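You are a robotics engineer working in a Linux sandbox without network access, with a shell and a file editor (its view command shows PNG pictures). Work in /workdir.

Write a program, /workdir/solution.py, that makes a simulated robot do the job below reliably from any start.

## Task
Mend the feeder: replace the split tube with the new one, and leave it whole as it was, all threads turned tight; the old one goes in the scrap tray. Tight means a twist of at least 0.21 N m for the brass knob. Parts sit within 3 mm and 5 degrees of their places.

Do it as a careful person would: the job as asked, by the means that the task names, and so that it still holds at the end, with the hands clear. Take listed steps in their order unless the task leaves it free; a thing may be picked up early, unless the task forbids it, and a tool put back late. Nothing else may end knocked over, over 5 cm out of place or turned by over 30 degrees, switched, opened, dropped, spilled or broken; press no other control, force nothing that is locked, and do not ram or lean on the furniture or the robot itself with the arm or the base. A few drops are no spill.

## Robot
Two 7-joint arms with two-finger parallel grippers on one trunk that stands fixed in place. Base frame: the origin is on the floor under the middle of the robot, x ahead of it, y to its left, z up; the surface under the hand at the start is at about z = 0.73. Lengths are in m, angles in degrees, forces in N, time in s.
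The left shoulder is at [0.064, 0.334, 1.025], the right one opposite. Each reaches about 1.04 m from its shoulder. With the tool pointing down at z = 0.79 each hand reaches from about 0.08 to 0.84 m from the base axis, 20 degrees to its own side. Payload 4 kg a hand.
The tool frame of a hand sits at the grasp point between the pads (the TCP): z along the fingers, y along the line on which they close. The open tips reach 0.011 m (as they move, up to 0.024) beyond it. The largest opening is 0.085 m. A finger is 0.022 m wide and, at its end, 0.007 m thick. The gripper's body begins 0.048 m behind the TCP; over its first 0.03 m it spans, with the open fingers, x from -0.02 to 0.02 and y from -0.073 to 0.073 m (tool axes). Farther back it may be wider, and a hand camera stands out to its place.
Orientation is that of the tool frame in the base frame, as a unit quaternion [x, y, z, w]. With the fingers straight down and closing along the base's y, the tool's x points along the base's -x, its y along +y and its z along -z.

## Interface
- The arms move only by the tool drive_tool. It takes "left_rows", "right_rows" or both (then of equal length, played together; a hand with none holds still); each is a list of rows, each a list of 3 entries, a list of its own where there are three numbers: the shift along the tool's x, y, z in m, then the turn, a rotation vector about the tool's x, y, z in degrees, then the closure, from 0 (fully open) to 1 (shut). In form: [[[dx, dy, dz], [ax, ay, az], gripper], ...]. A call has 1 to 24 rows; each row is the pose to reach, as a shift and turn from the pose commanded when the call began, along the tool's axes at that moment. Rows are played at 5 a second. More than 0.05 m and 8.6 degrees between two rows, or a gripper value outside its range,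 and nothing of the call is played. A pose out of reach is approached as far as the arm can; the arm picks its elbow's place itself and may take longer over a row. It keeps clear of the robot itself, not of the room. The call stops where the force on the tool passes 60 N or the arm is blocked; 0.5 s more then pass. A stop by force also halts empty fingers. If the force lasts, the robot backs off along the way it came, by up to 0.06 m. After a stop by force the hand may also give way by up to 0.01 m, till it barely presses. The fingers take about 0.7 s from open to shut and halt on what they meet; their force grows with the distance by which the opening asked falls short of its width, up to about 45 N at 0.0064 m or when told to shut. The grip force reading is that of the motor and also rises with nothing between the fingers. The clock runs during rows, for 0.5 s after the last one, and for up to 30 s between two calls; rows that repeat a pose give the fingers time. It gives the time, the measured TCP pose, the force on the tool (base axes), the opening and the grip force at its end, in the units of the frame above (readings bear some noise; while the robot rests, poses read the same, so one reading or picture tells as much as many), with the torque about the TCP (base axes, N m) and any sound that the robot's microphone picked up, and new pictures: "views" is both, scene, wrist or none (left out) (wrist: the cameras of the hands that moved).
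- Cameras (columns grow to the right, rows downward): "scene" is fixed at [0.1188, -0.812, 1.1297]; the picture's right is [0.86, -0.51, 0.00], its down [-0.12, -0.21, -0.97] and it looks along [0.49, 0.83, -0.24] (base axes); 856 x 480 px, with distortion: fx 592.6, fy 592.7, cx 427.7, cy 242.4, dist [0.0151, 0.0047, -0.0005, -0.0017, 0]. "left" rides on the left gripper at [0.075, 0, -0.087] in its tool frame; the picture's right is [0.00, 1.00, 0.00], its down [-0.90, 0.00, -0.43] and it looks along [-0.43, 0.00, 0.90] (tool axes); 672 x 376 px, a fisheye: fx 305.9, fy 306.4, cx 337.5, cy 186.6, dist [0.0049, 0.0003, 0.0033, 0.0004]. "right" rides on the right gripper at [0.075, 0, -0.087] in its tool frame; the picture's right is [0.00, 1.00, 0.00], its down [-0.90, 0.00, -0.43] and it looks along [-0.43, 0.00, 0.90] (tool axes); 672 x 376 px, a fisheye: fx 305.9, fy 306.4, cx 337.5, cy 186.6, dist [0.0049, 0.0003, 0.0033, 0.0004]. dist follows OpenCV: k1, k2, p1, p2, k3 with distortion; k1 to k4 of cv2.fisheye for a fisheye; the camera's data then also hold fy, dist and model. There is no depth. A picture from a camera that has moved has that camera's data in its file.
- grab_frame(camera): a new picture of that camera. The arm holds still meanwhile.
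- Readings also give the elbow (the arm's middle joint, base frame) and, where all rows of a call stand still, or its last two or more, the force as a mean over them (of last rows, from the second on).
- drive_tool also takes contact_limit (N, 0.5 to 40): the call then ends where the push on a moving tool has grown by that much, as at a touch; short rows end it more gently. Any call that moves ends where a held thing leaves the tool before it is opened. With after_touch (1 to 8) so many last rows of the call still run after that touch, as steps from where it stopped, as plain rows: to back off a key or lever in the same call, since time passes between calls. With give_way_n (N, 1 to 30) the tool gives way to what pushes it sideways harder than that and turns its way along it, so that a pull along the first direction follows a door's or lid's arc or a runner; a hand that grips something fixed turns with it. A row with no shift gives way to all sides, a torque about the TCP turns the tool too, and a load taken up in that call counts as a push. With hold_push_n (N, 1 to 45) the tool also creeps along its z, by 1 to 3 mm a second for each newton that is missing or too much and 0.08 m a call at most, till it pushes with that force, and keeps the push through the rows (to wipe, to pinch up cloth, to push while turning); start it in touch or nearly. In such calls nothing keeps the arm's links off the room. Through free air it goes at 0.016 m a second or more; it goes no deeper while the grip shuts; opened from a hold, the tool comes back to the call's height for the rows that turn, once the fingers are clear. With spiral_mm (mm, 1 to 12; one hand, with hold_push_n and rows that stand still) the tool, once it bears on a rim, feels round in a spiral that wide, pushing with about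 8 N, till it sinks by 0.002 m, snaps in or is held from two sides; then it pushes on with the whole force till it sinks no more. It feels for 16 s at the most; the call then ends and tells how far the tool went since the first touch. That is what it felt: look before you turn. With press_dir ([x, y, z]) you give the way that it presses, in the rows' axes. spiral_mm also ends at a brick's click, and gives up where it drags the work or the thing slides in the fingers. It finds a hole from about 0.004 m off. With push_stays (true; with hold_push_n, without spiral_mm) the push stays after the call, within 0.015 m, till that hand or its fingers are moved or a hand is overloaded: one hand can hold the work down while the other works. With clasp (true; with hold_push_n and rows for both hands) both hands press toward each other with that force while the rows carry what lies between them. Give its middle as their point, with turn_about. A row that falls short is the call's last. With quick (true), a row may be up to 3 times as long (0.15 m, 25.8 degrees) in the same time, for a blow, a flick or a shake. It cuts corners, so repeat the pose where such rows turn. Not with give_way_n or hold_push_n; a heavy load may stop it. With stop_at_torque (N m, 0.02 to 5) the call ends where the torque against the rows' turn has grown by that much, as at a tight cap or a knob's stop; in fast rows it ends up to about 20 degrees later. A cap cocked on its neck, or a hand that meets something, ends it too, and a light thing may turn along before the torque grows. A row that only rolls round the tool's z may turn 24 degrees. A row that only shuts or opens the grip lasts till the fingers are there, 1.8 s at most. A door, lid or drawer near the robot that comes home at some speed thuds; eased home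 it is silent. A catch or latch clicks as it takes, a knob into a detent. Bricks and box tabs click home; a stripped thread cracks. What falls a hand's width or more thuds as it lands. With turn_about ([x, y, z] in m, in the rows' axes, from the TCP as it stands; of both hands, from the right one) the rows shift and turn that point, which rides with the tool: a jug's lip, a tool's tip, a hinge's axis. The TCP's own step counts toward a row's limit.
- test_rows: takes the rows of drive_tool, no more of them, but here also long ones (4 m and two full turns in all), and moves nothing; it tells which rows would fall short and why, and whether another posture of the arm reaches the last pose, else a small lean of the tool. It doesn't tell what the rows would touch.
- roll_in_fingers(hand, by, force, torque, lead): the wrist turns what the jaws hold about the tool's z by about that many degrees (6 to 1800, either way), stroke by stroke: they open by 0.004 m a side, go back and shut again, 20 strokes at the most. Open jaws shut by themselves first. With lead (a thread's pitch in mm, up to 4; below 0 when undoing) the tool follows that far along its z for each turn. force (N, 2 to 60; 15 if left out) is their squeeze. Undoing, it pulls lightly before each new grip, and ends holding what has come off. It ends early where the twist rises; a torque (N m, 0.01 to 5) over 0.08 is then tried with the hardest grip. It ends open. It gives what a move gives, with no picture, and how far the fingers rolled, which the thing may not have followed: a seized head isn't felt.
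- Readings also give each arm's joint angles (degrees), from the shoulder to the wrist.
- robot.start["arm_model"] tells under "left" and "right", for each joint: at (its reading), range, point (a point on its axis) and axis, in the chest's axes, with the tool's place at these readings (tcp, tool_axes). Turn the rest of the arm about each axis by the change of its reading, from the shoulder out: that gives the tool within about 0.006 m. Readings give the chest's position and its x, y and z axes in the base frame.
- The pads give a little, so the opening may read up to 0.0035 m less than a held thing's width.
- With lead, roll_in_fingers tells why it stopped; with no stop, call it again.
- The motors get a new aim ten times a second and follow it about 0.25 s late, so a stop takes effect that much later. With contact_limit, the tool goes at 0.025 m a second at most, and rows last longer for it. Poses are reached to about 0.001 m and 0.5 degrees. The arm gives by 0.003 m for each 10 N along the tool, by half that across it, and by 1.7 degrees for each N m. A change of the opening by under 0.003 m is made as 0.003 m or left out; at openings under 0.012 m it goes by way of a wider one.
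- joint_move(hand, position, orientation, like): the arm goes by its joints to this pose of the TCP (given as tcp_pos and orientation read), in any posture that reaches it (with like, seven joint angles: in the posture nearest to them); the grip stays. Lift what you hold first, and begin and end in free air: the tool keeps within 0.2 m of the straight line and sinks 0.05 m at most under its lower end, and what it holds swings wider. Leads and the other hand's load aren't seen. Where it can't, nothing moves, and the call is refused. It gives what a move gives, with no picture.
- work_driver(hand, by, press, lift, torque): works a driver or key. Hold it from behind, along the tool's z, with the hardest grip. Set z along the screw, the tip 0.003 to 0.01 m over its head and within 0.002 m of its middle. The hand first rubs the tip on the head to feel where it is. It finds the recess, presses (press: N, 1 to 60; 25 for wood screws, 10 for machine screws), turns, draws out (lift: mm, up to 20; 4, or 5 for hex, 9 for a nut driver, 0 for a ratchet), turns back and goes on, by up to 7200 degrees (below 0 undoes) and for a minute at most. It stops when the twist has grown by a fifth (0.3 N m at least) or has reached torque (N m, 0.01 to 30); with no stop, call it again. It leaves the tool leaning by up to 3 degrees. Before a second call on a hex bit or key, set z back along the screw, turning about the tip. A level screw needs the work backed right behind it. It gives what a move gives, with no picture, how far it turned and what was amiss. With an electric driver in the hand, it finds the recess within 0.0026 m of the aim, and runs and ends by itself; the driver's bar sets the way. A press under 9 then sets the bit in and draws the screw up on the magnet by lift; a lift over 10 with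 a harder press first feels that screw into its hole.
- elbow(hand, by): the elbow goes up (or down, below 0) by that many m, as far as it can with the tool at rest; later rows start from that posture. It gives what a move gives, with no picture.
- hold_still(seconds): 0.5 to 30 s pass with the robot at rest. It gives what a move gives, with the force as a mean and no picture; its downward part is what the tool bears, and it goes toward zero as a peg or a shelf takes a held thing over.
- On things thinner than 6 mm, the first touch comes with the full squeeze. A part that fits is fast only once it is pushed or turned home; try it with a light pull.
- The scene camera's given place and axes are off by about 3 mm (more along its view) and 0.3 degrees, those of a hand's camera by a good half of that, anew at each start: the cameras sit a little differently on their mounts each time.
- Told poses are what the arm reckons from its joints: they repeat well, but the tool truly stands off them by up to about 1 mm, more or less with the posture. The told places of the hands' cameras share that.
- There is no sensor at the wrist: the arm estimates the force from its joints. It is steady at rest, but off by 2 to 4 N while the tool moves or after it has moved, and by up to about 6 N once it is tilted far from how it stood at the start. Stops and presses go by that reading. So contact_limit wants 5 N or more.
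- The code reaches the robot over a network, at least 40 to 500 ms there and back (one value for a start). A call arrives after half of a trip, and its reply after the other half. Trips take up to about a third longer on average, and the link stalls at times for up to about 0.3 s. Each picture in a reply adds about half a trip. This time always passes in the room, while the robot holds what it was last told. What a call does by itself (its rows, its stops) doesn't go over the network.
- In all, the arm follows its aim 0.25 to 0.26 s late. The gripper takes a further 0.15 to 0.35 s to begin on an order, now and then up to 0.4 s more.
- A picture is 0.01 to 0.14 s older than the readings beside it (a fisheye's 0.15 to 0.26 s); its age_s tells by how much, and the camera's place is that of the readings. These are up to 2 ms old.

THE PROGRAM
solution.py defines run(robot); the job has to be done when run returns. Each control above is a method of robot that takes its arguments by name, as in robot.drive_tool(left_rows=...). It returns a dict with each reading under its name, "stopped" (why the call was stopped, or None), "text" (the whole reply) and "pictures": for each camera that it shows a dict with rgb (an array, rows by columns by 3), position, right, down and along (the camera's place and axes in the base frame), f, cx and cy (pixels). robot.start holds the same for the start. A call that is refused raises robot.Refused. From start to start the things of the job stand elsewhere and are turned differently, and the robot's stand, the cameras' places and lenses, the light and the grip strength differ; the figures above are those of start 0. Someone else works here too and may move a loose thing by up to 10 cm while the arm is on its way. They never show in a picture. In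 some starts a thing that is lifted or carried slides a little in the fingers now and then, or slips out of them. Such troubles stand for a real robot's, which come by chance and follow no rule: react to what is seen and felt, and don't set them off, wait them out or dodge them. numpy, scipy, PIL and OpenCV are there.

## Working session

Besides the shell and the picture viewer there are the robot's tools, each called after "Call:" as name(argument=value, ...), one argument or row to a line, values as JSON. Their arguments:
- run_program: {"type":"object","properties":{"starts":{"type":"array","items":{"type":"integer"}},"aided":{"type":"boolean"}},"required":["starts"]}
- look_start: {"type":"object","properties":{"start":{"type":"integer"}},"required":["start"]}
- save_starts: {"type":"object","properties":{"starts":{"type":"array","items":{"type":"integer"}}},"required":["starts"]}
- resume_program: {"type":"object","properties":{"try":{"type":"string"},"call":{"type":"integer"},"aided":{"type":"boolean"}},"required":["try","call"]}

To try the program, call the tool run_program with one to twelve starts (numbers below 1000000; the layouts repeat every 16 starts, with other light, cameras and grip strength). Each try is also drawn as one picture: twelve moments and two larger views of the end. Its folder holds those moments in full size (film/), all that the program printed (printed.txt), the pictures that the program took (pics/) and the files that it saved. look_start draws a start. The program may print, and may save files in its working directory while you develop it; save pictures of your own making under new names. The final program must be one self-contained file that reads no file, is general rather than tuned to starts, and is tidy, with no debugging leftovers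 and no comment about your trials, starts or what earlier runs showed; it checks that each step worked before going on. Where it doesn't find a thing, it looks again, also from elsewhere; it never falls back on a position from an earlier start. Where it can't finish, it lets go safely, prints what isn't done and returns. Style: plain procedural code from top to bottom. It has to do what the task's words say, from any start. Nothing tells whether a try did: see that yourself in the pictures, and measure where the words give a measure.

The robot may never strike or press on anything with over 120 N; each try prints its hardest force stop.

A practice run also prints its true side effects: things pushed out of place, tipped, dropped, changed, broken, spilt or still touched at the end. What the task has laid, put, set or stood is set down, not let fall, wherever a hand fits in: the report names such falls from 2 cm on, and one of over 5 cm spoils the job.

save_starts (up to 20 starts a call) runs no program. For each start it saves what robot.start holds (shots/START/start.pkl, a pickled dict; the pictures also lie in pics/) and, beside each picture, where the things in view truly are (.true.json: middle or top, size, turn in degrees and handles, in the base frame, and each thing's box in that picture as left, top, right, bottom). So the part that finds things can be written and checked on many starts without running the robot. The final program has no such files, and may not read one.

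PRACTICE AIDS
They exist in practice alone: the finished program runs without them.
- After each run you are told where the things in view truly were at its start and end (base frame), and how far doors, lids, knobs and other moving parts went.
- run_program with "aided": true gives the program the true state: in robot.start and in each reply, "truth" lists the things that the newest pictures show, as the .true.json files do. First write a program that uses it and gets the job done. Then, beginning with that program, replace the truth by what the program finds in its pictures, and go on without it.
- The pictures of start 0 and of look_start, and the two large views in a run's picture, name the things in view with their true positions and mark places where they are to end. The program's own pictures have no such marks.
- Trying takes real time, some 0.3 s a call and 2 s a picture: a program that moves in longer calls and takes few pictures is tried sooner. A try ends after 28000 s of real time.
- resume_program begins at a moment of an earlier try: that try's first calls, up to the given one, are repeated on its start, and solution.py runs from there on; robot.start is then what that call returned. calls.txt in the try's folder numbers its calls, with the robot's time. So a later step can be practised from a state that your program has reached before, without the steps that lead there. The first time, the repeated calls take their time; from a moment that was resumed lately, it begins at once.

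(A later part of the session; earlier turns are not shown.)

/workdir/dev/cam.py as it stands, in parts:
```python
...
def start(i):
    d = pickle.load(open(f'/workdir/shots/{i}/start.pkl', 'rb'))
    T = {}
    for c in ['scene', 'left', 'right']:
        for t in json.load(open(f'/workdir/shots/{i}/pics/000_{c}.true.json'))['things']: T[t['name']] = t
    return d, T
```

View /workdir/pics/z.png

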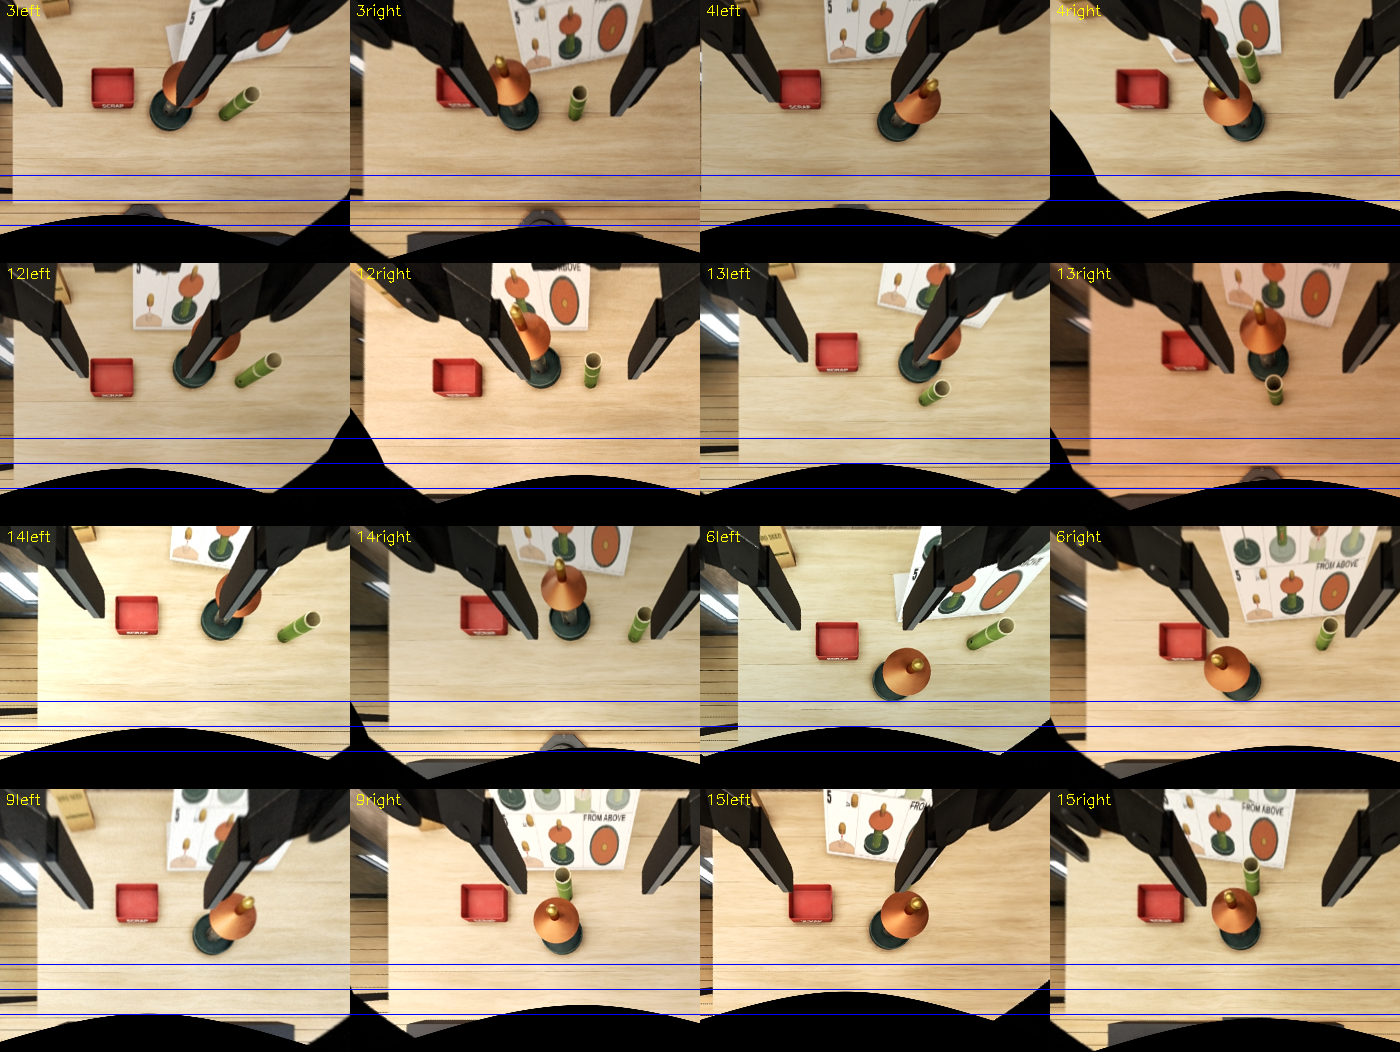

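```bash
cd /workdir; cat > dev/aided1.py <<'EOF'
import numpy as np, cv2, pickle
from scipy.spatial.transform import Rotation

TABLE = 0.73
SHOULDER = {'left': np.array([0.064, 0.334]), 'right': np.array([0.064, -0.334])}
DOWN = np.diag([-1.0, 1.0, -1.0])
LEAN = 40.0
PITCH = 0.00125
K, D, RF, CL, OT, NT, TR = 'brass knob', 'feeder dish', 'copper roof', 'wooden collar', 'split tube', 'new tube', 'feeder scrap'
S = {}

def attitude(yaw, tilt):
    return Rotation.from_euler('z', yaw, degrees=True).as_matrix() @ DOWN @ Rotation.from_euler('y', tilt, degrees=True).as_matrix()

def tcp(hand):
    return np.array(S['read'][hand + '_tcp_pos'], float)

def axes(hand):
    return Rotation.from_quat(S['read'][hand + '_orientation']).as_matrix()

def truth(name):
    return np.array(S['T'][name].get('centre', S['T'][name].get('top')))

def call(name, **kw):
    r = getattr(S['robot'], name)(**kw)
    S['read'] = r
    S['n'] += 1
    x = [l for l in r['text'].split('\n') if not l.startswith(('left_', 'right_', 'chest', 'time', 'taken')) and 'joints allow' not in l and 'changed by as much' not in l]
    if x: print('  !', S['n'], r['time'], x)
    for t in r['truth']:
        old = S['T'].get(t['name'])
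        S['T'][t['name']] = t
        if 'centre' not in t: continue
        if S['held'] and t['name'] == S['held'][1]:
            h = S['held'][0]
            o = np.r_[1000 * axes(h).T @ (np.array(t['centre']) - tcp(h)), t['tilt']]
            if S['held'][2] is None or np.abs(o - S['held'][2]).max() > 1.8:
                print('  held', S['n'], r['time'], t['name'], o.round(1).tolist(), 'w', r[h + '_grip_width'], 'tcp', r[h + '_tcp_pos'])
                S['held'][2] = o
        elif old and np.linalg.norm(np.array(t['centre']) - old['centre']) > 0.0025:
            print('  MOVED', S['n'], r['time'], t['name'], old['centre'], t['centre'], t['tilt'], 'L', r['left_tcp_pos'], 'R', r['right_tcp_pos'])
    return r

def sync(hand):
    aim = S['aim'][hand]
    y = axes(hand)[:, 1]
    yaw = np.degrees(np.arctan2(-y[0], y[1]))
    aim['yaw'] += (yaw - aim['yaw'] + 180) % 360 - 180
    aim['p'] = tcp(hand)

def move(hand, p=None, yaw=None, tilt=None, opening=None, step=0.045, turn=8.3, wait=0, **options):
    aim = S['aim'][hand]
    a = np.r_[aim['p'], aim['yaw'], aim['tilt']]
    b = np.r_[aim['p'] if p is None else p, aim['yaw'] if yaw is None else yaw, aim['tilt'] if tilt is None else tilt]
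    if opening is not None:
        aim['grip'] = float(np.clip(1 - opening / 0.085, 0, 1))
    n = max(1, int(np.ceil(max(np.linalg.norm(b[:3] - a[:3]) / step, np.hypot(*(b[3:] - a[3:])) / turn))))
    path = [a + (b - a) * (i + 1) / n for i in range(n)] + [b] * wait
    for k in range(0, len(path), 20):
        frame = attitude(aim['yaw'], aim['tilt'])
        rows = []
        for q in path[k:k + 20]:
            if aim['tilt'] == q[4] == 0:
                rot = [0.0, 0.0, aim['yaw'] - q[3]]
            else:
                rot = Rotation.from_matrix(frame.T @ attitude(q[3], q[4])).as_rotvec(degrees=True).tolist()
            rows.append([(frame.T @ (q[:3] - aim['p'])).tolist(), rot, aim['grip']])
        r = call('drive_tool', **{hand + '_rows': rows}, **options)
        aim.update(p=q[:3], yaw=q[3], tilt=q[4])
        if r['stopped']:
            d = b - a
            s = (tcp(hand) - a[:3]) @ d[:3] / max(d[:3] @ d[:3], 1e-12)
            q = a + d * s
            aim.update(p=q[:3], yaw=q[3], tilt=q[4])
            return r
    return r

def settle(hand):
    aim = S['aim'][hand]
    goal = aim['p'].copy()
    errs = []
    for _ in range(3):
        off = goal - tcp(hand)
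        errs.append((off * 1000).round(1).tolist())
        if np.linalg.norm(off[:2]) < 0.0004: break
        move(hand, aim['p'] + off)
        aim['p'] = goal.copy()
    print('  settle', errs, ((goal - tcp(hand)) * 1000).round(1).tolist(), Rotation.from_matrix(attitude(aim['yaw'], aim['tilt']).T @ axes(hand)).as_rotvec(degrees=True).round(1).tolist())

def look(hand, tag):
    r = call('grab_frame', camera=hand)
    pickle.dump(dict(pic=r['pictures'][hand], hand=hand, p=tcp(hand), R=axes(hand), w=r[hand + '_grip_width'], T=dict(S['T'])), open(tag + '.pkl', 'wb'))

def easy_yaw(hand, xy):
    d = xy[:2] - SHOULDER[hand]
    return 180 + np.degrees(np.arctan2(d[1], d[0]))

def rest(hand):
    side = 1 if hand == 'left' else -1
    p = S['aim'][hand]['p']
    if p[2] < 0.97: move(hand, [p[0], p[1], 0.97])
    move(hand, [0.42, 0.36 * side, 1.13], 180, 30, opening=0.085)

def nearest(*places):
    return min(SHOULDER, key=lambda h: max(np.linalg.norm(p[:2] - SHOULDER[h]) for p in places))

def grip(hand, name):
    r = move(hand, opening=0)
    S['held'] = [hand, name, None]
    print(name, 'gripped', r[hand + '_grip_width'], r[hand + '_grasp_force'], r['time'])

def lower(hand, xy, z, name, opening):
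    move(hand, [*xy, z + 0.015])
    r = move(hand, [*xy, z - 0.008], step=0.004, contact_limit=6)
    print(name, 'down at', round(1000 * (tcp(hand)[2] - z), 1), bool(r['stopped']), r['time'])
    S['held'] = None
    move(hand, opening=opening)

def run(robot):
    S.update(robot=robot, read=robot.start, n=0, held=None, T={t['name']: t for t in robot.start['truth']})
    S['aim'] = {h: dict(p=tcp(h), yaw=0.0, tilt=0.0, grip=0.0) for h in SHOULDER}
    for h in SHOULDER:
        sync(h)
        move(h, yaw=180, turn=23)
        rest(h)
        look(h, 'survey_' + h)
    c = truth(D)[:2]
    h = nearest(c)
    y0 = easy_yaw(h, c)
    move(h, [*c, 0.97], y0, 0); look(h, 'feeder0')
    c = truth(D)[:2]
    move(h, [*c, 0.955], y0, 0); look(h, 'feeder1')
    move(h, yaw=y0 + 145, turn=23); look(h, 'feeder2')
    move(h, yaw=y0 - 145, turn=23); look(h, 'feeder3')
    c = truth(D)[:2]
    move(h, [*c, 0.9225], opening=0.046, step=0.02); settle(h); look(h, 'feeder4')
    z = 0.9225
    for k in range(12):
        move(h, opening=0)
        z += PITCH * 290 / 360
        move(h, [*c, z], y0 + 145, turn=23)
        if k >= 7:
            before = tcp(h)[2]
            move(h, [*c, z + 0.004])
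            print('pull', tcp(h)[2] - before)
            if tcp(h)[2] - before > 0.0018: break
            move(h, [*c, z])
        move(h, opening=0.046)
        move(h, yaw=y0 - 145, turn=23)
    S['held'] = [h, K, None]
    move(h, [*c, 0.955], step=0.01); look(h, 'knob_up')
    move(h, yaw=y0, turn=23)
    taken = [(c, 0.11), (truth(NT)[:2], 0.07), (truth(TR)[:2], 0.11)]
    spots = {}
    for name, r in ((RF, 0.07), (K, 0.05), (CL, 0.055)):
        G = np.array([[x, y] for x in np.arange(0.39, 0.6, 0.01) for y in np.arange(-0.5, 0.5, 0.01)])
        ok = np.all([np.linalg.norm(G - q, axis=1) > r + rr + 0.025 for q, rr in taken], axis=0) & (np.linalg.norm(G - SHOULDER[h], axis=1) < 0.62)
        G = G[ok]
        spots[name] = G[np.argmin(np.linalg.norm(G - c, axis=1))]
        taken.append((spots[name], r))
    print(h, c, spots)
    ZT = {K: 0.7565, RF: 0.782, CL: 0.762}; ZF = {K: 0.9225, RF: 0.906, CL: 0.864}; UP = {K: 0.955, RF: 0.972, CL: 0.955}; OP = {K: 0.046, RF: 0.046, CL: 0.078}
    for name in (K, RF, CL):
        tag = name[-4:]
        if name != K:
            move(h, [*c, 0.955], y0, opening=0.085); look(h, tag + '_on')
            c = truth(D)[:2]
            move(h, [*c, ZF[name]], opening=OP[name], step=0.02); settle(h)
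            grip(h, name)
            move(h, [*c, UP[name]], step=0.01); look(h, tag + '_up')
        q = spots[name]
        move(h, [*q, UP[name]], easy_yaw(h, q))
        lower(h, q, ZT[name], name, OP[name])
        move(h, [*q, ZT[name] + 0.06]); look(h, tag + '_parked')
        move(h, [*q, 0.955])
    g = nearest(c, truth(TR))
    if g != h: rest(h)
    move(g, [*c, 1.0], easy_yaw(g, c), LEAN, opening=0.085); look(g, 'old0')
    c = truth(D)[:2]
    move(g, [*c, 0.90]); look(g, 'old1')
    move(g, [*c, 0.825], step=0.02); settle(g)
    grip(g, OT)
    move(g, [*c, 1.005], step=0.02); look(g, 'old_up')
    q = truth(TR)[:2]
    move(g, [*q, 1.005], easy_yaw(g, q)); move(g, [*q, 0.89]); look(g, 'old_tray')
    q = truth(TR)[:2]
    lower(g, q, 0.819, OT, 0.085)
    move(g, [*q, 0.97]); look(g, 'old_parked')
    n = truth(NT)[:2]
    f = nearest(c, n)
    if f != g: rest(g)
    move(f, [*n, 0.98], easy_yaw(f, n), LEAN, opening=0.085); look(f, 'new0')
    n = truth(NT)[:2]
    move(f, [*n, 0.88]); look(f, 'new1')
    n = truth(NT)[:2]
    move(f, [*n, 0.815], step=0.02); settle(f)
    grip(f, NT)
    move(f, [*n, 1.005]); look(f, 'new_up')
    move(f, [*c, 1.005], easy_yaw(f, c)); look(f, 'new_over')
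    c = truth(D)[:2]
    move(f, [*c, 1.005]); move(f, [*c, 0.86], step=0.02); look(f, 'new_low')
    lower(f, c, 0.825, NT, 0.085)
    move(f, [*c, 0.92]); look(f, 'new_seated')
    if f != h: rest(f)
    else: move(h, [*c, 0.97])
    move(h, [*c, 0.96], y0, 0); move(h, [*c, 0.95]); look(h, 'rod')
    for name in (CL, RF, K):
        tag = name[-4:]
        q = spots[name]
        move(h, [*q, 0.955], easy_yaw(h, q), opening=0.085); look(h, tag + '_far')
        q = truth(name)[:2]
        move(h, [*q, ZT[name] + 0.05]); look(h, tag + '_near')
        q = truth(name)[:2]
        move(h, [*q, ZT[name]], opening=OP[name], step=0.02); settle(h)
        grip(h, name)
        move(h, [*q, UP[name]]); look(h, tag + '_lifted')
        c = truth(D)[:2]
        move(h, [*c, UP[name]], y0); settle(h); look(h, tag + '_over')
        if name != K:
            r = move(h, [*c, UP[name] - 0.035], step=0.004, contact_limit=6)
            print('enter', bool(r['stopped']), tcp(h))
            lower(h, c, ZF[name], name, OP[name])
            move(h, [*c, 0.955]); look(h, tag + '_seated')
    move(h, yaw=y0 + 145, turn=23); settle(h)
    r = move(h, [*c, 0.92], step=0.004, contact_limit=6)
    print('enter', bool(r['stopped']), tcp(h))
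    S['held'] = None
    z = tcp(h)[2] - 0.001
    for k in range(7):
        z -= PITCH * 290 / 360
        r = move(h, [*c, z], y0 - 145, turn=23)
        move(h, opening=0.046)
        move(h, yaw=y0 + 145 if k < 6 else y0 + 60, turn=23)
        move(h, opening=0)
    r = call('roll_in_fingers', hand=h, by=360, force=40, torque=0.35, lead=1.25)
    sync(h)
    move(h, [*c, 0.96], opening=0.085); look(h, 'done')
    rest(h)
    print('end', S['read']['time'], S['n'])
EOF
cp dev/aided1.py solution.py
```

```text
(no output)
```

Call:
run_program(
  starts=[3,14,4,13],
  aided=true,
)

```text
start 3: the program crashed; ended at 6 s after 3 calls; force stops 0; side effects: none; picture: runs/013_start3/film.png
truly, at the start (base frame, m): feeder dish middle [0.654, 0.028, 0.819], turned -138.0 degrees; new tube middle [0.644, -0.195, 0.78], turned 147.0 degrees; copper roof middle [0.654, 0.028, 0.875], turned -138.0 degrees; brass knob middle [0.654, 0.028, 0.909], turned -138.0 degrees; split tube middle [0.654, 0.028, 0.79], turned -138.0 degrees; feeder scrap top [0.73, 0.25, 0.734], turned -90.0 degrees
truly, at the end (base frame, m): feeder dish middle [0.654, 0.028, 0.819], turned -138.0 degrees; new tube middle [0.644, -0.195, 0.78], turned 147.0 degrees; copper roof middle [0.654, 0.028, 0.875], turned -138.0 degrees; brass knob middle [0.654, 0.028, 0.909], turned -138.0 degrees; split tube middle [0.654, 0.028, 0.79], turned -138.0 degrees; feeder scrap top [0.73, 0.25, 0.734], turned -90.0 degrees
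Traceback (most recent call last):
  File "solution.py", line 126, in run
    look(h, 'survey_' + h)
    ~~~~^^^^^^^^^^^^^^^^^^
  File "solution.py", line 92, in look
    pickle.dump(dict(pic=r['pictures'][hand], hand=hand, p=tcp(hand), R=axes(hand), w=r[hand + '_grip_width'], T=dict(S['T'])), open(tag + '.pkl', 'wb'))
                                                           ~~~^^^^^^
  File "solution.py", line 16, in tcp
    return np.array(S['read'][hand + '_tcp_pos'], float)
                    ~~~~~~~~~^^^^^^^^^^^^^^^^^^^
KeyError: 'left_tcp_pos'

start 14: the program crashed; ended at 6 s after 3 calls; force stops 0; side effects: none; picture: runs/013_start14/film.png
truly, at the start (base frame, m): feeder dish middle [0.723, -0.177, 0.819], turned -4.0 degrees; new tube middle [0.665, -0.433, 0.78], turned 66.0 degrees; copper roof middle [0.723, -0.177, 0.875], turned -4.0 degrees; brass knob middle [0.723, -0.177, 0.909], turned -4.0 degrees; split tube middle [0.723, -0.177, 0.79], turned -4.0 degrees; feeder scrap top [0.73, 0.15, 0.734], turned -90.0 degrees
truly, at the end (base frame, m): feeder dish middle [0.723, -0.177, 0.819], turned -4.0 degrees; new tube middle [0.665, -0.433, 0.78], turned 66.0 degrees; copper roof middle [0.723, -0.177, 0.875], turned -4.0 degrees; brass knob middle [0.723, -0.177, 0.909], turned -4.0 degrees; split tube middle [0.723, -0.177, 0.79], turned -4.0 degrees; feeder scrap top [0.73, 0.15, 0.734], turned -90.0 degrees
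Traceback (most recent call last):
  File "solution.py", line 126, in run
    look(h, 'survey_' + h)
    ~~~~^^^^^^^^^^^^^^^^^^
  File "solution.py", line 92, in look
    pickle.dump(dict(pic=r['pictures'][hand], hand=hand, p=tcp(hand), R=axes(hand), w=r[hand + '_grip_width'], T=dict(S['T'])), open(tag + '.pkl', 'wb'))
                                                           ~~~^^^^^^
  File "solution.py", line 16, in tcp
    return np.array(S['read'][hand + '_tcp_pos'], float)
                    ~~~~~~~~~^^^^^^^^^^^^^^^^^^^
KeyError: 'left_tcp_pos'

start 4: the program crashed; ended at 6 s after 3 calls; force stops 0; side effects: none; picture: runs/013_start4/film.png
truly, at the start (base frame, m): feeder dish middle [0.615, -0.08, 0.819], turned -164.0 degrees; new tube middle [0.794, -0.117, 0.78], turned 178.0 degrees; copper roof middle [0.615, -0.08, 0.875], turned -164.0 degrees; brass knob middle [0.615, -0.08, 0.909], turned -164.0 degrees; split tube middle [0.615, -0.08, 0.79], turned -164.0 degrees; feeder scrap top [0.73, 0.3, 0.734], turned -90.0 degrees
truly, at the end (base frame, m): feeder dish middle [0.615, -0.08, 0.819], turned -164.0 degrees; new tube middle [0.794, -0.117, 0.78], turned 178.0 degrees; copper roof middle [0.615, -0.08, 0.875], turned -164.0 degrees; brass knob middle [0.615, -0.08, 0.909], turned -164.0 degrees; split tube middle [0.615, -0.08, 0.79], turned -164.0 degrees; feeder scrap top [0.73, 0.3, 0.734], turned -90.0 degrees
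Traceback (most recent call last):
  File "solution.py", line 126, in run
    look(h, 'survey_' + h)
    ~~~~^^^^^^^^^^^^^^^^^^
  File "solution.py", line 92, in look
    pickle.dump(dict(pic=r['pictures'][hand], hand=hand, p=tcp(hand), R=axes(hand), w=r[hand + '_grip_width'], T=dict(S['T'])), open(tag + '.pkl', 'wb'))
                                                           ~~~^^^^^^
  File "solution.py", line 16, in tcp
    return np.array(S['read'][hand + '_tcp_pos'], float)
                    ~~~~~~~~~^^^^^^^^^^^^^^^^^^^
KeyError: 'left_tcp_pos'

start 13: the program crashed; ended at 6 s after 3 calls; force stops 0; side effects: none; picture: runs/013_start13/film.png
truly, at the start (base frame, m): feeder dish middle [0.698, -0.168, 0.819], turned -94.0 degrees; new tube middle [0.556, -0.198, 0.78], turned -69.0 degrees; copper roof middle [0.698, -0.168, 0.875], turned -94.0 degrees; brass knob middle [0.698, -0.168, 0.909], turned -94.0 degrees; split tube middle [0.698, -0.168, 0.79], turned -94.0 degrees; feeder scrap top [0.73, 0.15, 0.734], turned -90.0 degrees
truly, at the end (base frame, m): feeder dish middle [0.698, -0.168, 0.819], turned -94.0 degrees; new tube middle [0.556, -0.198, 0.78], turned -69.0 degrees; copper roof middle [0.698, -0.168, 0.875], turned -94.0 degrees; brass knob middle [0.698, -0.168, 0.909], turned -94.0 degrees; split tube middle [0.698, -0.168, 0.79], turned -94.0 degrees; feeder scrap top [0.73, 0.15, 0.734], turned -90.0 degrees
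Traceback (most recent call last):
  File "solution.py", line 126, in run
    look(h, 'survey_' + h)
    ~~~~^^^^^^^^^^^^^^^^^^
  File "solution.py", line 92, in look
    pickle.dump(dict(pic=r['pictures'][hand], hand=hand, p=tcp(hand), R=axes(hand), w=r[hand + '_grip_width'], T=dict(S['T'])), open(tag + '.pkl', 'wb'))
                                                           ~~~^^^^^^
  File "solution.py", line 16, in tcp
    return np.array(S['read'][hand + '_tcp_pos'], float)
                    ~~~~~~~~~^^^^^^^^^^^^^^^^^^^
KeyError: 'left_tcp_pos'
```

```bash
cd /workdir; ls runs; for d in runs/01[2-5]*; do echo == $d; grep -v settle $d/printed.txt | cut -c1-170 | grep -E "MOVED|held|!|enter|end|pull"; done
```

```text
002_start0
003_start0
004_start0
005_start0
006_start0
007_start0
008_start0
009_start0
010_start0
011_start0
013_start13
013_start14
013_start3
013_start4
== runs/013_start13
== runs/013_start14
== runs/013_start3
== runs/013_start4
```

```bash
cd /workdir; sed -i "s/    S\['read'\] = r$/    S['read'] = {**S['read'], **r}; r = S['read']/" dev/aided1.py; cp dev/aided1.py solution.py
```

```text
(no output)
```

Call:
run_program(
  starts=[3,14,4,13],
  aided=true,
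)

```text
start 3: the program ran to its end; ended at 433 s after 214 calls; force stops 0; side effects: none; picture: runs/014_start3/film.png
truly, at the start (base frame, m): feeder dish middle [0.654, 0.028, 0.819], turned -138.0 degrees; new tube middle [0.644, -0.195, 0.78], turned 147.0 degrees; copper roof middle [0.654, 0.028, 0.875], turned -138.0 degrees; brass knob middle [0.654, 0.028, 0.909], turned -138.0 degrees; split tube middle [0.654, 0.028, 0.79], turned -138.0 degrees; feeder scrap top [0.73, 0.25, 0.734], turned -90.0 degrees
truly, at the end (base frame, m): feeder dish middle [0.654, 0.028, 0.819], turned -138.0 degrees; new tube middle [0.644, -0.195, 0.78], turned 147.0 degrees; copper roof middle [0.654, 0.028, 0.806], turned -133.0 degrees; brass knob middle [0.654, 0.028, 0.909], turned 11.0 degrees; split tube middle [0.731, 0.25, 0.784], turned -118.0 degrees; feeder scrap top [0.73, 0.25, 0.734], turned -90.0 degrees
ched as far as the arm can: row 1 (row 1: joint 6, 7 at its end (1 is at the shoulder); short by 0.043 m and 3.0 degrees)']
  held 112 222.2 new tube [-280.9, -401.9, 53.2, 0.0] w 0.0 tcp [0.2659, -0.4152, 1.0077]
  held 115 225.7 new tube [-186.6, -399.7, -58.2, 0.0] w 0.0 tcp [0.2658, -0.4138, 0.8638]
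  ! 117 226.9 ['right hand out of reach, approached as far as the arm can: row 1 (row 1: joint 4 at its end (1 is at the shoulder); short by 0.021 m and 0.0 degrees)']
  ! 118 228.4 ['right hand out of reach, approached as far as the arm can: row 4 (row 4: joint 4 at its end (1 is at the shoulder); short by 0.005 m and 0.0 degrees)']
  held 118 228.4 new tube [-179.5, -397.4, -69.8, 0.0] w 0.0 tcp [0.267, -0.4133, 0.8522]
new tube down at 27.2 False 228.4
  ! 123 235.9 ["right hand out of reach, approached as far as the arm can: row 11 (row 11: the arm would meet the robot's body; short by 0.015 m and 1.0 degrees)"]
  settle [[0.3, 0.1, 0.2]] [0.3, 0.1, 0.2] [-0.0, -0.2, 0.0]
wooden collar gripped 0.0553 32.4 248.8
  held 133 250.7 wooden collar [-0.5, -0.3, 21.2, 0.0] w 0.0553 tcp [0.5405, 0.1795, 0.9552]
  settle [[0.0, 0.7, 1.0], [-0.5, -0.8, -1.2], [-0.2, 0.7, 0.3]] [-0.1, -0.9, -0.5] [-0.2, 0.1, -0.0]
enter False [0.6542 0.0283 0.9197]
wooden collar down at -4.2 True 261.5
  MOVED 143 262.8 wooden collar [0.654, 0.028, 0.839] [0.654, 0.028, 0.774] 1 L [0.6531, 0.0285, 0.8599] R [0.0362, -0.0415, 1.1625]
  settle [[0.8, -1.1, 0.8], [-0.1, 0.3, -1.0]] [-0.1, 0.3, -1.0] [-0.1, 0.0, -0.1]
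copper roof gripped 0.0272 32.7 272.5
  held 153 274.9 copper roof [-0.7, -0.4, 32.4, 0.0] w 0.0272 tcp [0.4503, 0.0493, 0.9724]
  settle [[-0.6, 1.1, -0.9], [0.3, -0.3, 1.1], [0.3, -0.1, -0.7]] [0.3, -0.1, -0.7] [0.1, 0.1, -0.0]
enter False [0.6542 0.0282 0.9369]
copper roof down at -7.9 False 286.1
  MOVED 162 287.4 copper roof [0.654, 0.028, 0.866] [0.654, 0.028, 0.806] 1 L [0.6541, 0.028, 0.8982] R [0.0362, -0.0415, 1.1625]
  settle [[0.6, -0.8, -0.5], [-0.7, 0.7, 0.2], [0.0, 0.4, 0.1]] [0.0, 0.4, 0.1] [0.1, -0.0, 0.1]
brass knob gripped 0.0296 33.0 297.6
  held 173 299.3 brass knob [-0.9, -0.1, 12.7, 0.0] w 0.0296 tcp [0.5106, -0.0907, 0.9557]
  settle [[0.1, -0.3, 0.0]] [0.1, -0.3, 0.0] [0.1, -0.0, -0.1]
  settle [[-0.2, -0.5, 0.1], [0.2, 0.9, 0.3], [-0.4, -0.8, -0.5]] [0.0, 0.6, -0.2] [0.1, -0.1, 0.0]
enter True [0.6534 0.0288 0.9299]
  ! 210 425.7 ['fingers rolled: 122.0', 'strokes: 3', 'stopped: the twist at the wrist rose to the torque asked for']
end 432.6 214

start 14: the program crashed; ended at 289 s after 144 calls; force stops 3, the hardest at 74 N; side effects: feeder scrap was pushed out of place; mending table is still touched; picture: runs/014_start14/film.png
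truly, at the start (base frame, m): feeder dish middle [0.723, -0.177, 0.819], turned -4.0 degrees; new tube middle [0.665, -0.433, 0.78], turned 66.0 degrees; copper roof middle [0.723, -0.177, 0.875], turned -4.0 degrees; brass knob middle [0.723, -0.177, 0.909], turned -4.0 degrees; split tube middle [0.723, -0.177, 0.79], turned -4.0 degrees; feeder scrap top [0.73, 0.15, 0.734], turned -90.0 degrees
truly, at the end (base frame, m): feeder dish middle [0.815, 0.162, 0.837], turned 30.0 degrees; new tube middle [0.832, 0.006, 0.758], turned 77.0 degrees; copper roof middle [0.829, 0.164, 0.891], turned 38.0 degrees; brass knob middle [0.839, 0.164, 0.924], turned 31.0 degrees; split tube middle [0.807, 0.162, 0.809], turned 31.0 degrees; feeder scrap top [0.674, 0.187, 0.734], turned -86.0 degrees; bird feeder leaflet middle [1.028, -0.196, 0.863], turned -99.0 degrees
re from after the stop); the commanded pose is now the measured one']
  ! 123 257.9 ['stops so far: 6, the hardest at 74 N']
  MOVED 123 257.9 new tube [0.665, -0.433, 0.78] [0.665, -0.439, 0.78] 0 L [0.4194, 0.3604, 1.1299] R [0.6359, -0.4396, 0.7486]
  ! 124 259.6 ['stops so far: 6, the hardest at 74 N']
  ! 125 260.5 ['stops so far: 6, the hardest at 74 N']
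  settle [[30.8, -68.9, 0.0], [29.1, 6.6, -2.7], [0.1, 11.7, -3.4]] [-4.6, 2.2, -2.7] [-12.5, 10.2, 18.3]
  ! 126 262.5 ['stops so far: 6, the hardest at 74 N']
  MOVED 126 262.5 new tube [0.666, -0.44, 0.78] [0.669, -0.437, 0.781] 3 L [0.4192, 0.3604, 1.13] R [0.669, -0.4352, 0.7533]
new tube gripped 0.0553 36.6 262.5
  ! 127 264.4 ['stops so far: 6, the hardest at 74 N']
  held 127 264.4 new tube [22.4, -0.3, -17.4, 4.0] w 0.0553 tcp [0.6237, -0.4287, 1.0017]
  ! 129 267.4 ['stops so far: 6, the hardest at 74 N']
  held 129 267.4 new tube [22.4, 0.3, -17.7, 1.0] w 0.0553 tcp [0.7605, -0.2193, 1.0225]
  ! 131 271.4 ['right hand out of reach, approached as far as the arm can: row 7 (row 7: joint 4 at its end (1 is at the shoulder); short by 0.036 m and 0.0 degrees)', 'stops so far: 6, the hardest at 74 N']
  ! 132 273.7 ['stops so far: 6, the hardest at 74 N']
  ! 134 275.1 ['stops so far: 6, the hardest at 74 N']
  ! 135 277.3 ['stops so far: 6, the hardest at 74 N']
new tube down at 34.3 False 277.3
  ! 136 278.8 ['stops so far: 6, the hardest at 74 N']
  MOVED 136 278.8 new tube [0.944, -0.028, 0.888] [0.832, 0.006, 0.758] 90 L [0.4195, 0.3603, 1.1299] R [0.9438, -0.0277, 0.8595]
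  ! 137 280.3 ['stops so far: 6, the hardest at 74 N']
  ! 139 282.1 ['stops so far: 6, the hardest at 74 N']
  ! 140 283.1 ['right hand out of reach, approached as far as the arm can: row 1 (row 1: joint 4 at its end (1 is at the shoulder); short by 0.002 m and 7.0 degrees)', 'stops so far: 6, the hardest at 74 N']
  ! 141 284.4 ['stops so far: 6, the hardest at 74 N']
  ! 143 288.8 ['stops so far: 6, the hardest at 74 N']
Traceback (most recent call last):
  File "solution.py", line 211, in run
    q = truth(name)[:2]
        ~~~~~^^^^^^
  File "solution.py", line 22, in truth
    return np.array(S['T'][name].get('centre', S['T'][name].get('top')))
                    ~~~~~~^^^^^^
KeyError: 'wooden collar'

start 4: the program crashed; ended at 391 s after 205 calls; force stops 4, the hardest at 89 N; side effects: feeder scrap was pushed out of place; picture: runs/014_start4/film.png
truly, at the start (base frame, m): feeder dish middle [0.615, -0.08, 0.819], turned -164.0 degrees; new tube middle [0.794, -0.117, 0.78], turned 178.0 degrees; copper roof middle [0.615, -0.08, 0.875], turned -164.0 degrees; brass knob middle [0.615, -0.08, 0.909], turned -164.0 degrees; split tube middle [0.615, -0.08, 0.79], turned -164.0 degrees; feeder scrap top [0.73, 0.3, 0.734], turned -90.0 degrees
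truly, at the end (base frame, m): feeder dish middle [0.812, 0.304, 0.854], turned -109.0 degrees; new tube middle [0.794, -0.117, 0.78], turned 178.0 degrees; copper roof middle [0.813, 0.304, 0.91], turned -110.0 degrees; brass knob middle [0.812, 0.304, 0.944], turned -109.0 degrees; split tube middle [0.812, 0.304, 0.825], turned -109.0 degrees; feeder scrap top [0.823, 0.309, 0.734], turned -67.0 degrees
w 0.0 tcp [0.5545, 0.3898, 1.1975]
  settle [[299.1, -6.7, -221.8], [259.1, -83.6, -243.7], [258.8, -84.8, -243.3]] [257.5, -85.8, -242.5] [13.5, 53.0, -58.2]
  ! 200 384.9 ['right hand out of reach, approached as far as the arm can: row 7 (row 7: joint 4, 7 at its end (1 is at the shoulder); short by 0.0 m and 6.0 degrees)', 'stops so far: 7, the hardest at 89 N']
  held 200 384.9 brass knob [72.4, -328.1, 159.2, 0.0] w 0.0 tcp [0.5545, 0.3902, 1.198]
  ! 201 386.2 ['right hand out of reach, approached as far as the arm can: row 1 (row 1: joint 4, 7 at its end (1 is at the shoulder); short by 0.039 m and 0.0 degrees)', 'stops so far: 7, the hardest at 89 N']
  ! 202 387.6 ['right hand out of reach, approached as far as the arm can: row 1 (row 1: joint 4, 7 at its end (1 is at the shoulder); short by 0.039 m and 0.0 degrees)', 'stops so far: 7, the hardest at 89 N']
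  held 202 387.6 brass knob [74.1, -327.5, 157.0, 0.0] w 0.0 tcp [0.5563, 0.3917, 1.1976]
  ! 203 389.1 ['right hand out of reach, approached as far as the arm can: row 1 (row 1: joint 4, 7 at its end (1 is at the shoulder); short by 0.039 m and 0.0 degrees)', 'stops so far: 7, the hardest at 89 N']
  held 203 389.1 brass knob [75.9, -326.8, 155.0, 0.0] w 0.0 tcp [0.5576, 0.3926, 1.197]
  settle [[257.5, -86.2, -243.0], [256.8, -86.9, -242.7], [255.7, -87.7, -242.6]] [254.4, -88.6, -242.0] [-43.3, -33.9, -52.6]
  ! 204 390.7 ['right hand out of reach, approached as far as the arm can: row 4 (row 4: joint 4, 7 at its end (1 is at the shoulder); short by 0.005 m and 0.0 degrees)', 'stops so far: 7, the hardest at 89 N']
  held 204 390.7 brass knob [73.2, -326.9, 145.6, 0.0] w 0.0 tcp [0.559, 0.3998, 1.1895]
enter False [0.559  0.3998 1.1895]
Traceback (most recent call last):
  File "solution.py", line 231, in run
    r = move(h, [*c, z], y0 - 145, turn=23)
  File "solution.py", line 68, in move
    r = call('drive_tool', **{hand + '_rows': rows}, **options)
  File "solution.py", line 25, in call
    r = getattr(S['robot'], name)(**kw)
Refused: row 1 steps farther than a row can; nothing moved

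start 13: the program crashed; ended at 193 s after 147 calls; force stops 2, the hardest at 82 N; side effects: feeder scrap was pushed out of place; mending table is still touched; picture: runs/014_start13/film.png
truly, at the start (base frame, m): feeder dish middle [0.698, -0.168, 0.819], turned -94.0 degrees; new tube middle [0.556, -0.198, 0.78], turned -69.0 degrees; copper roof middle [0.698, -0.168, 0.875], turned -94.0 degrees; brass knob middle [0.698, -0.168, 0.909], turned -94.0 degrees; split tube middle [0.698, -0.168, 0.79], turned -94.0 degrees; feeder scrap top [0.73, 0.15, 0.734], turned -90.0 degrees
truly, at the end (base frame, m): feeder dish middle [0.749, 0.208, 0.854], turned -77.0 degrees; new tube middle [0.556, -0.198, 0.78], turned -69.0 degrees; copper roof middle [0.749, 0.208, 0.91], turned -75.0 degrees; brass knob middle [0.749, 0.208, 0.944], turned -77.0 degrees; split tube middle [0.749, 0.208, 0.825], turned -77.0 degrees; feeder scrap top [0.775, 0.28, 0.734], turned -103.0 degrees
[340.4, -244.5, 94.0]] [340.5, -244.5, 94.0] [-35.5, -14.9, 51.0]
  ! 129 170.2 ['stops so far: 7, the hardest at 82 N']
new tube gripped 0.0 24.1 170.2
  ! 130 172.0 ['stops so far: 7, the hardest at 82 N']
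  held 130 172.0 new tube [277.9, -76.7, 262.9, 0.0] w 0.0 tcp [0.2551, 0.0168, 0.9048]
  ! 132 173.6 ['stops so far: 7, the hardest at 82 N']
  held 132 173.6 new tube [166.5, -87.8, 169.4, 0.0] w 0.0 tcp [0.3436, -0.0916, 0.8677]
  ! 134 177.1 ['stops so far: 7, the hardest at 82 N']
  held 134 177.1 new tube [55.0, 262.8, 76.0, 0.0] w 0.0 tcp [0.694, 0.0424, 0.8124]
  ! 135 179.2 ['stops so far: 8, the hardest at 82 N', 'stopped in row 8 (right hand): the force on the tool passed its limit at 71 N (the readings are from after the stop); the commanded pose is now the measured one']
  held 135 179.2 new tube [96.8, 262.5, 34.3, 0.0] w 0.0 tcp [0.6811, 0.0535, 0.7563]
  ! 137 180.8 ['stops so far: 8, the hardest at 82 N']
  held 137 180.8 new tube [43.2, 262.9, 95.5, 0.0] w 0.0 tcp [0.6966, 0.041, 0.8367]
  ! 138 182.8 ['stops so far: 8, the hardest at 82 N']
  held 138 182.8 new tube [57.8, 263.0, 78.4, 0.0] w 0.0 tcp [0.6927, 0.0444, 0.8143]
new tube down at -10.7 False 182.8
  ! 139 184.4 ['stops so far: 8, the hardest at 82 N']
  ! 140 186.0 ['right hand out of reach, approached as far as the arm can: row 2 (row 2: joint 4 at its end (1 is at the shoulder); short by 0.035 m and 0.0 degrees)', 'stops so far: 8, the hardest at 82 N']
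  ! 142 188.0 ['right hand out of reach, approached as far as the arm can: row 2 (row 2: joint 3, 4 at its end (1 is at the shoulder); short by 0.025 m and 0.0 degrees)', 'stops so far: 8, the hardest at 82 N']
  ! 143 189.1 ['right hand out of reach, approached as far as the arm can: row 1 (row 1: joint 4 at its end (1 is at the shoulder); short by 0.001 m and 4.0 degrees)', 'stops so far: 8, the hardest at 82 N']
  ! 144 189.9 ['stops so far: 8, the hardest at 82 N']
  ! 146 193.1 ['stops so far: 8, the hardest at 82 N']
Traceback (most recent call last):
  File "solution.py", line 211, in run
    q = truth(name)[:2]
        ~~~~~^^^^^^
  File "solution.py", line 22, in truth
    return np.array(S['T'][name].get('centre', S['T'][name].get('top')))
                    ~~~~~~^^^^^^
KeyError: 'wooden collar'
```

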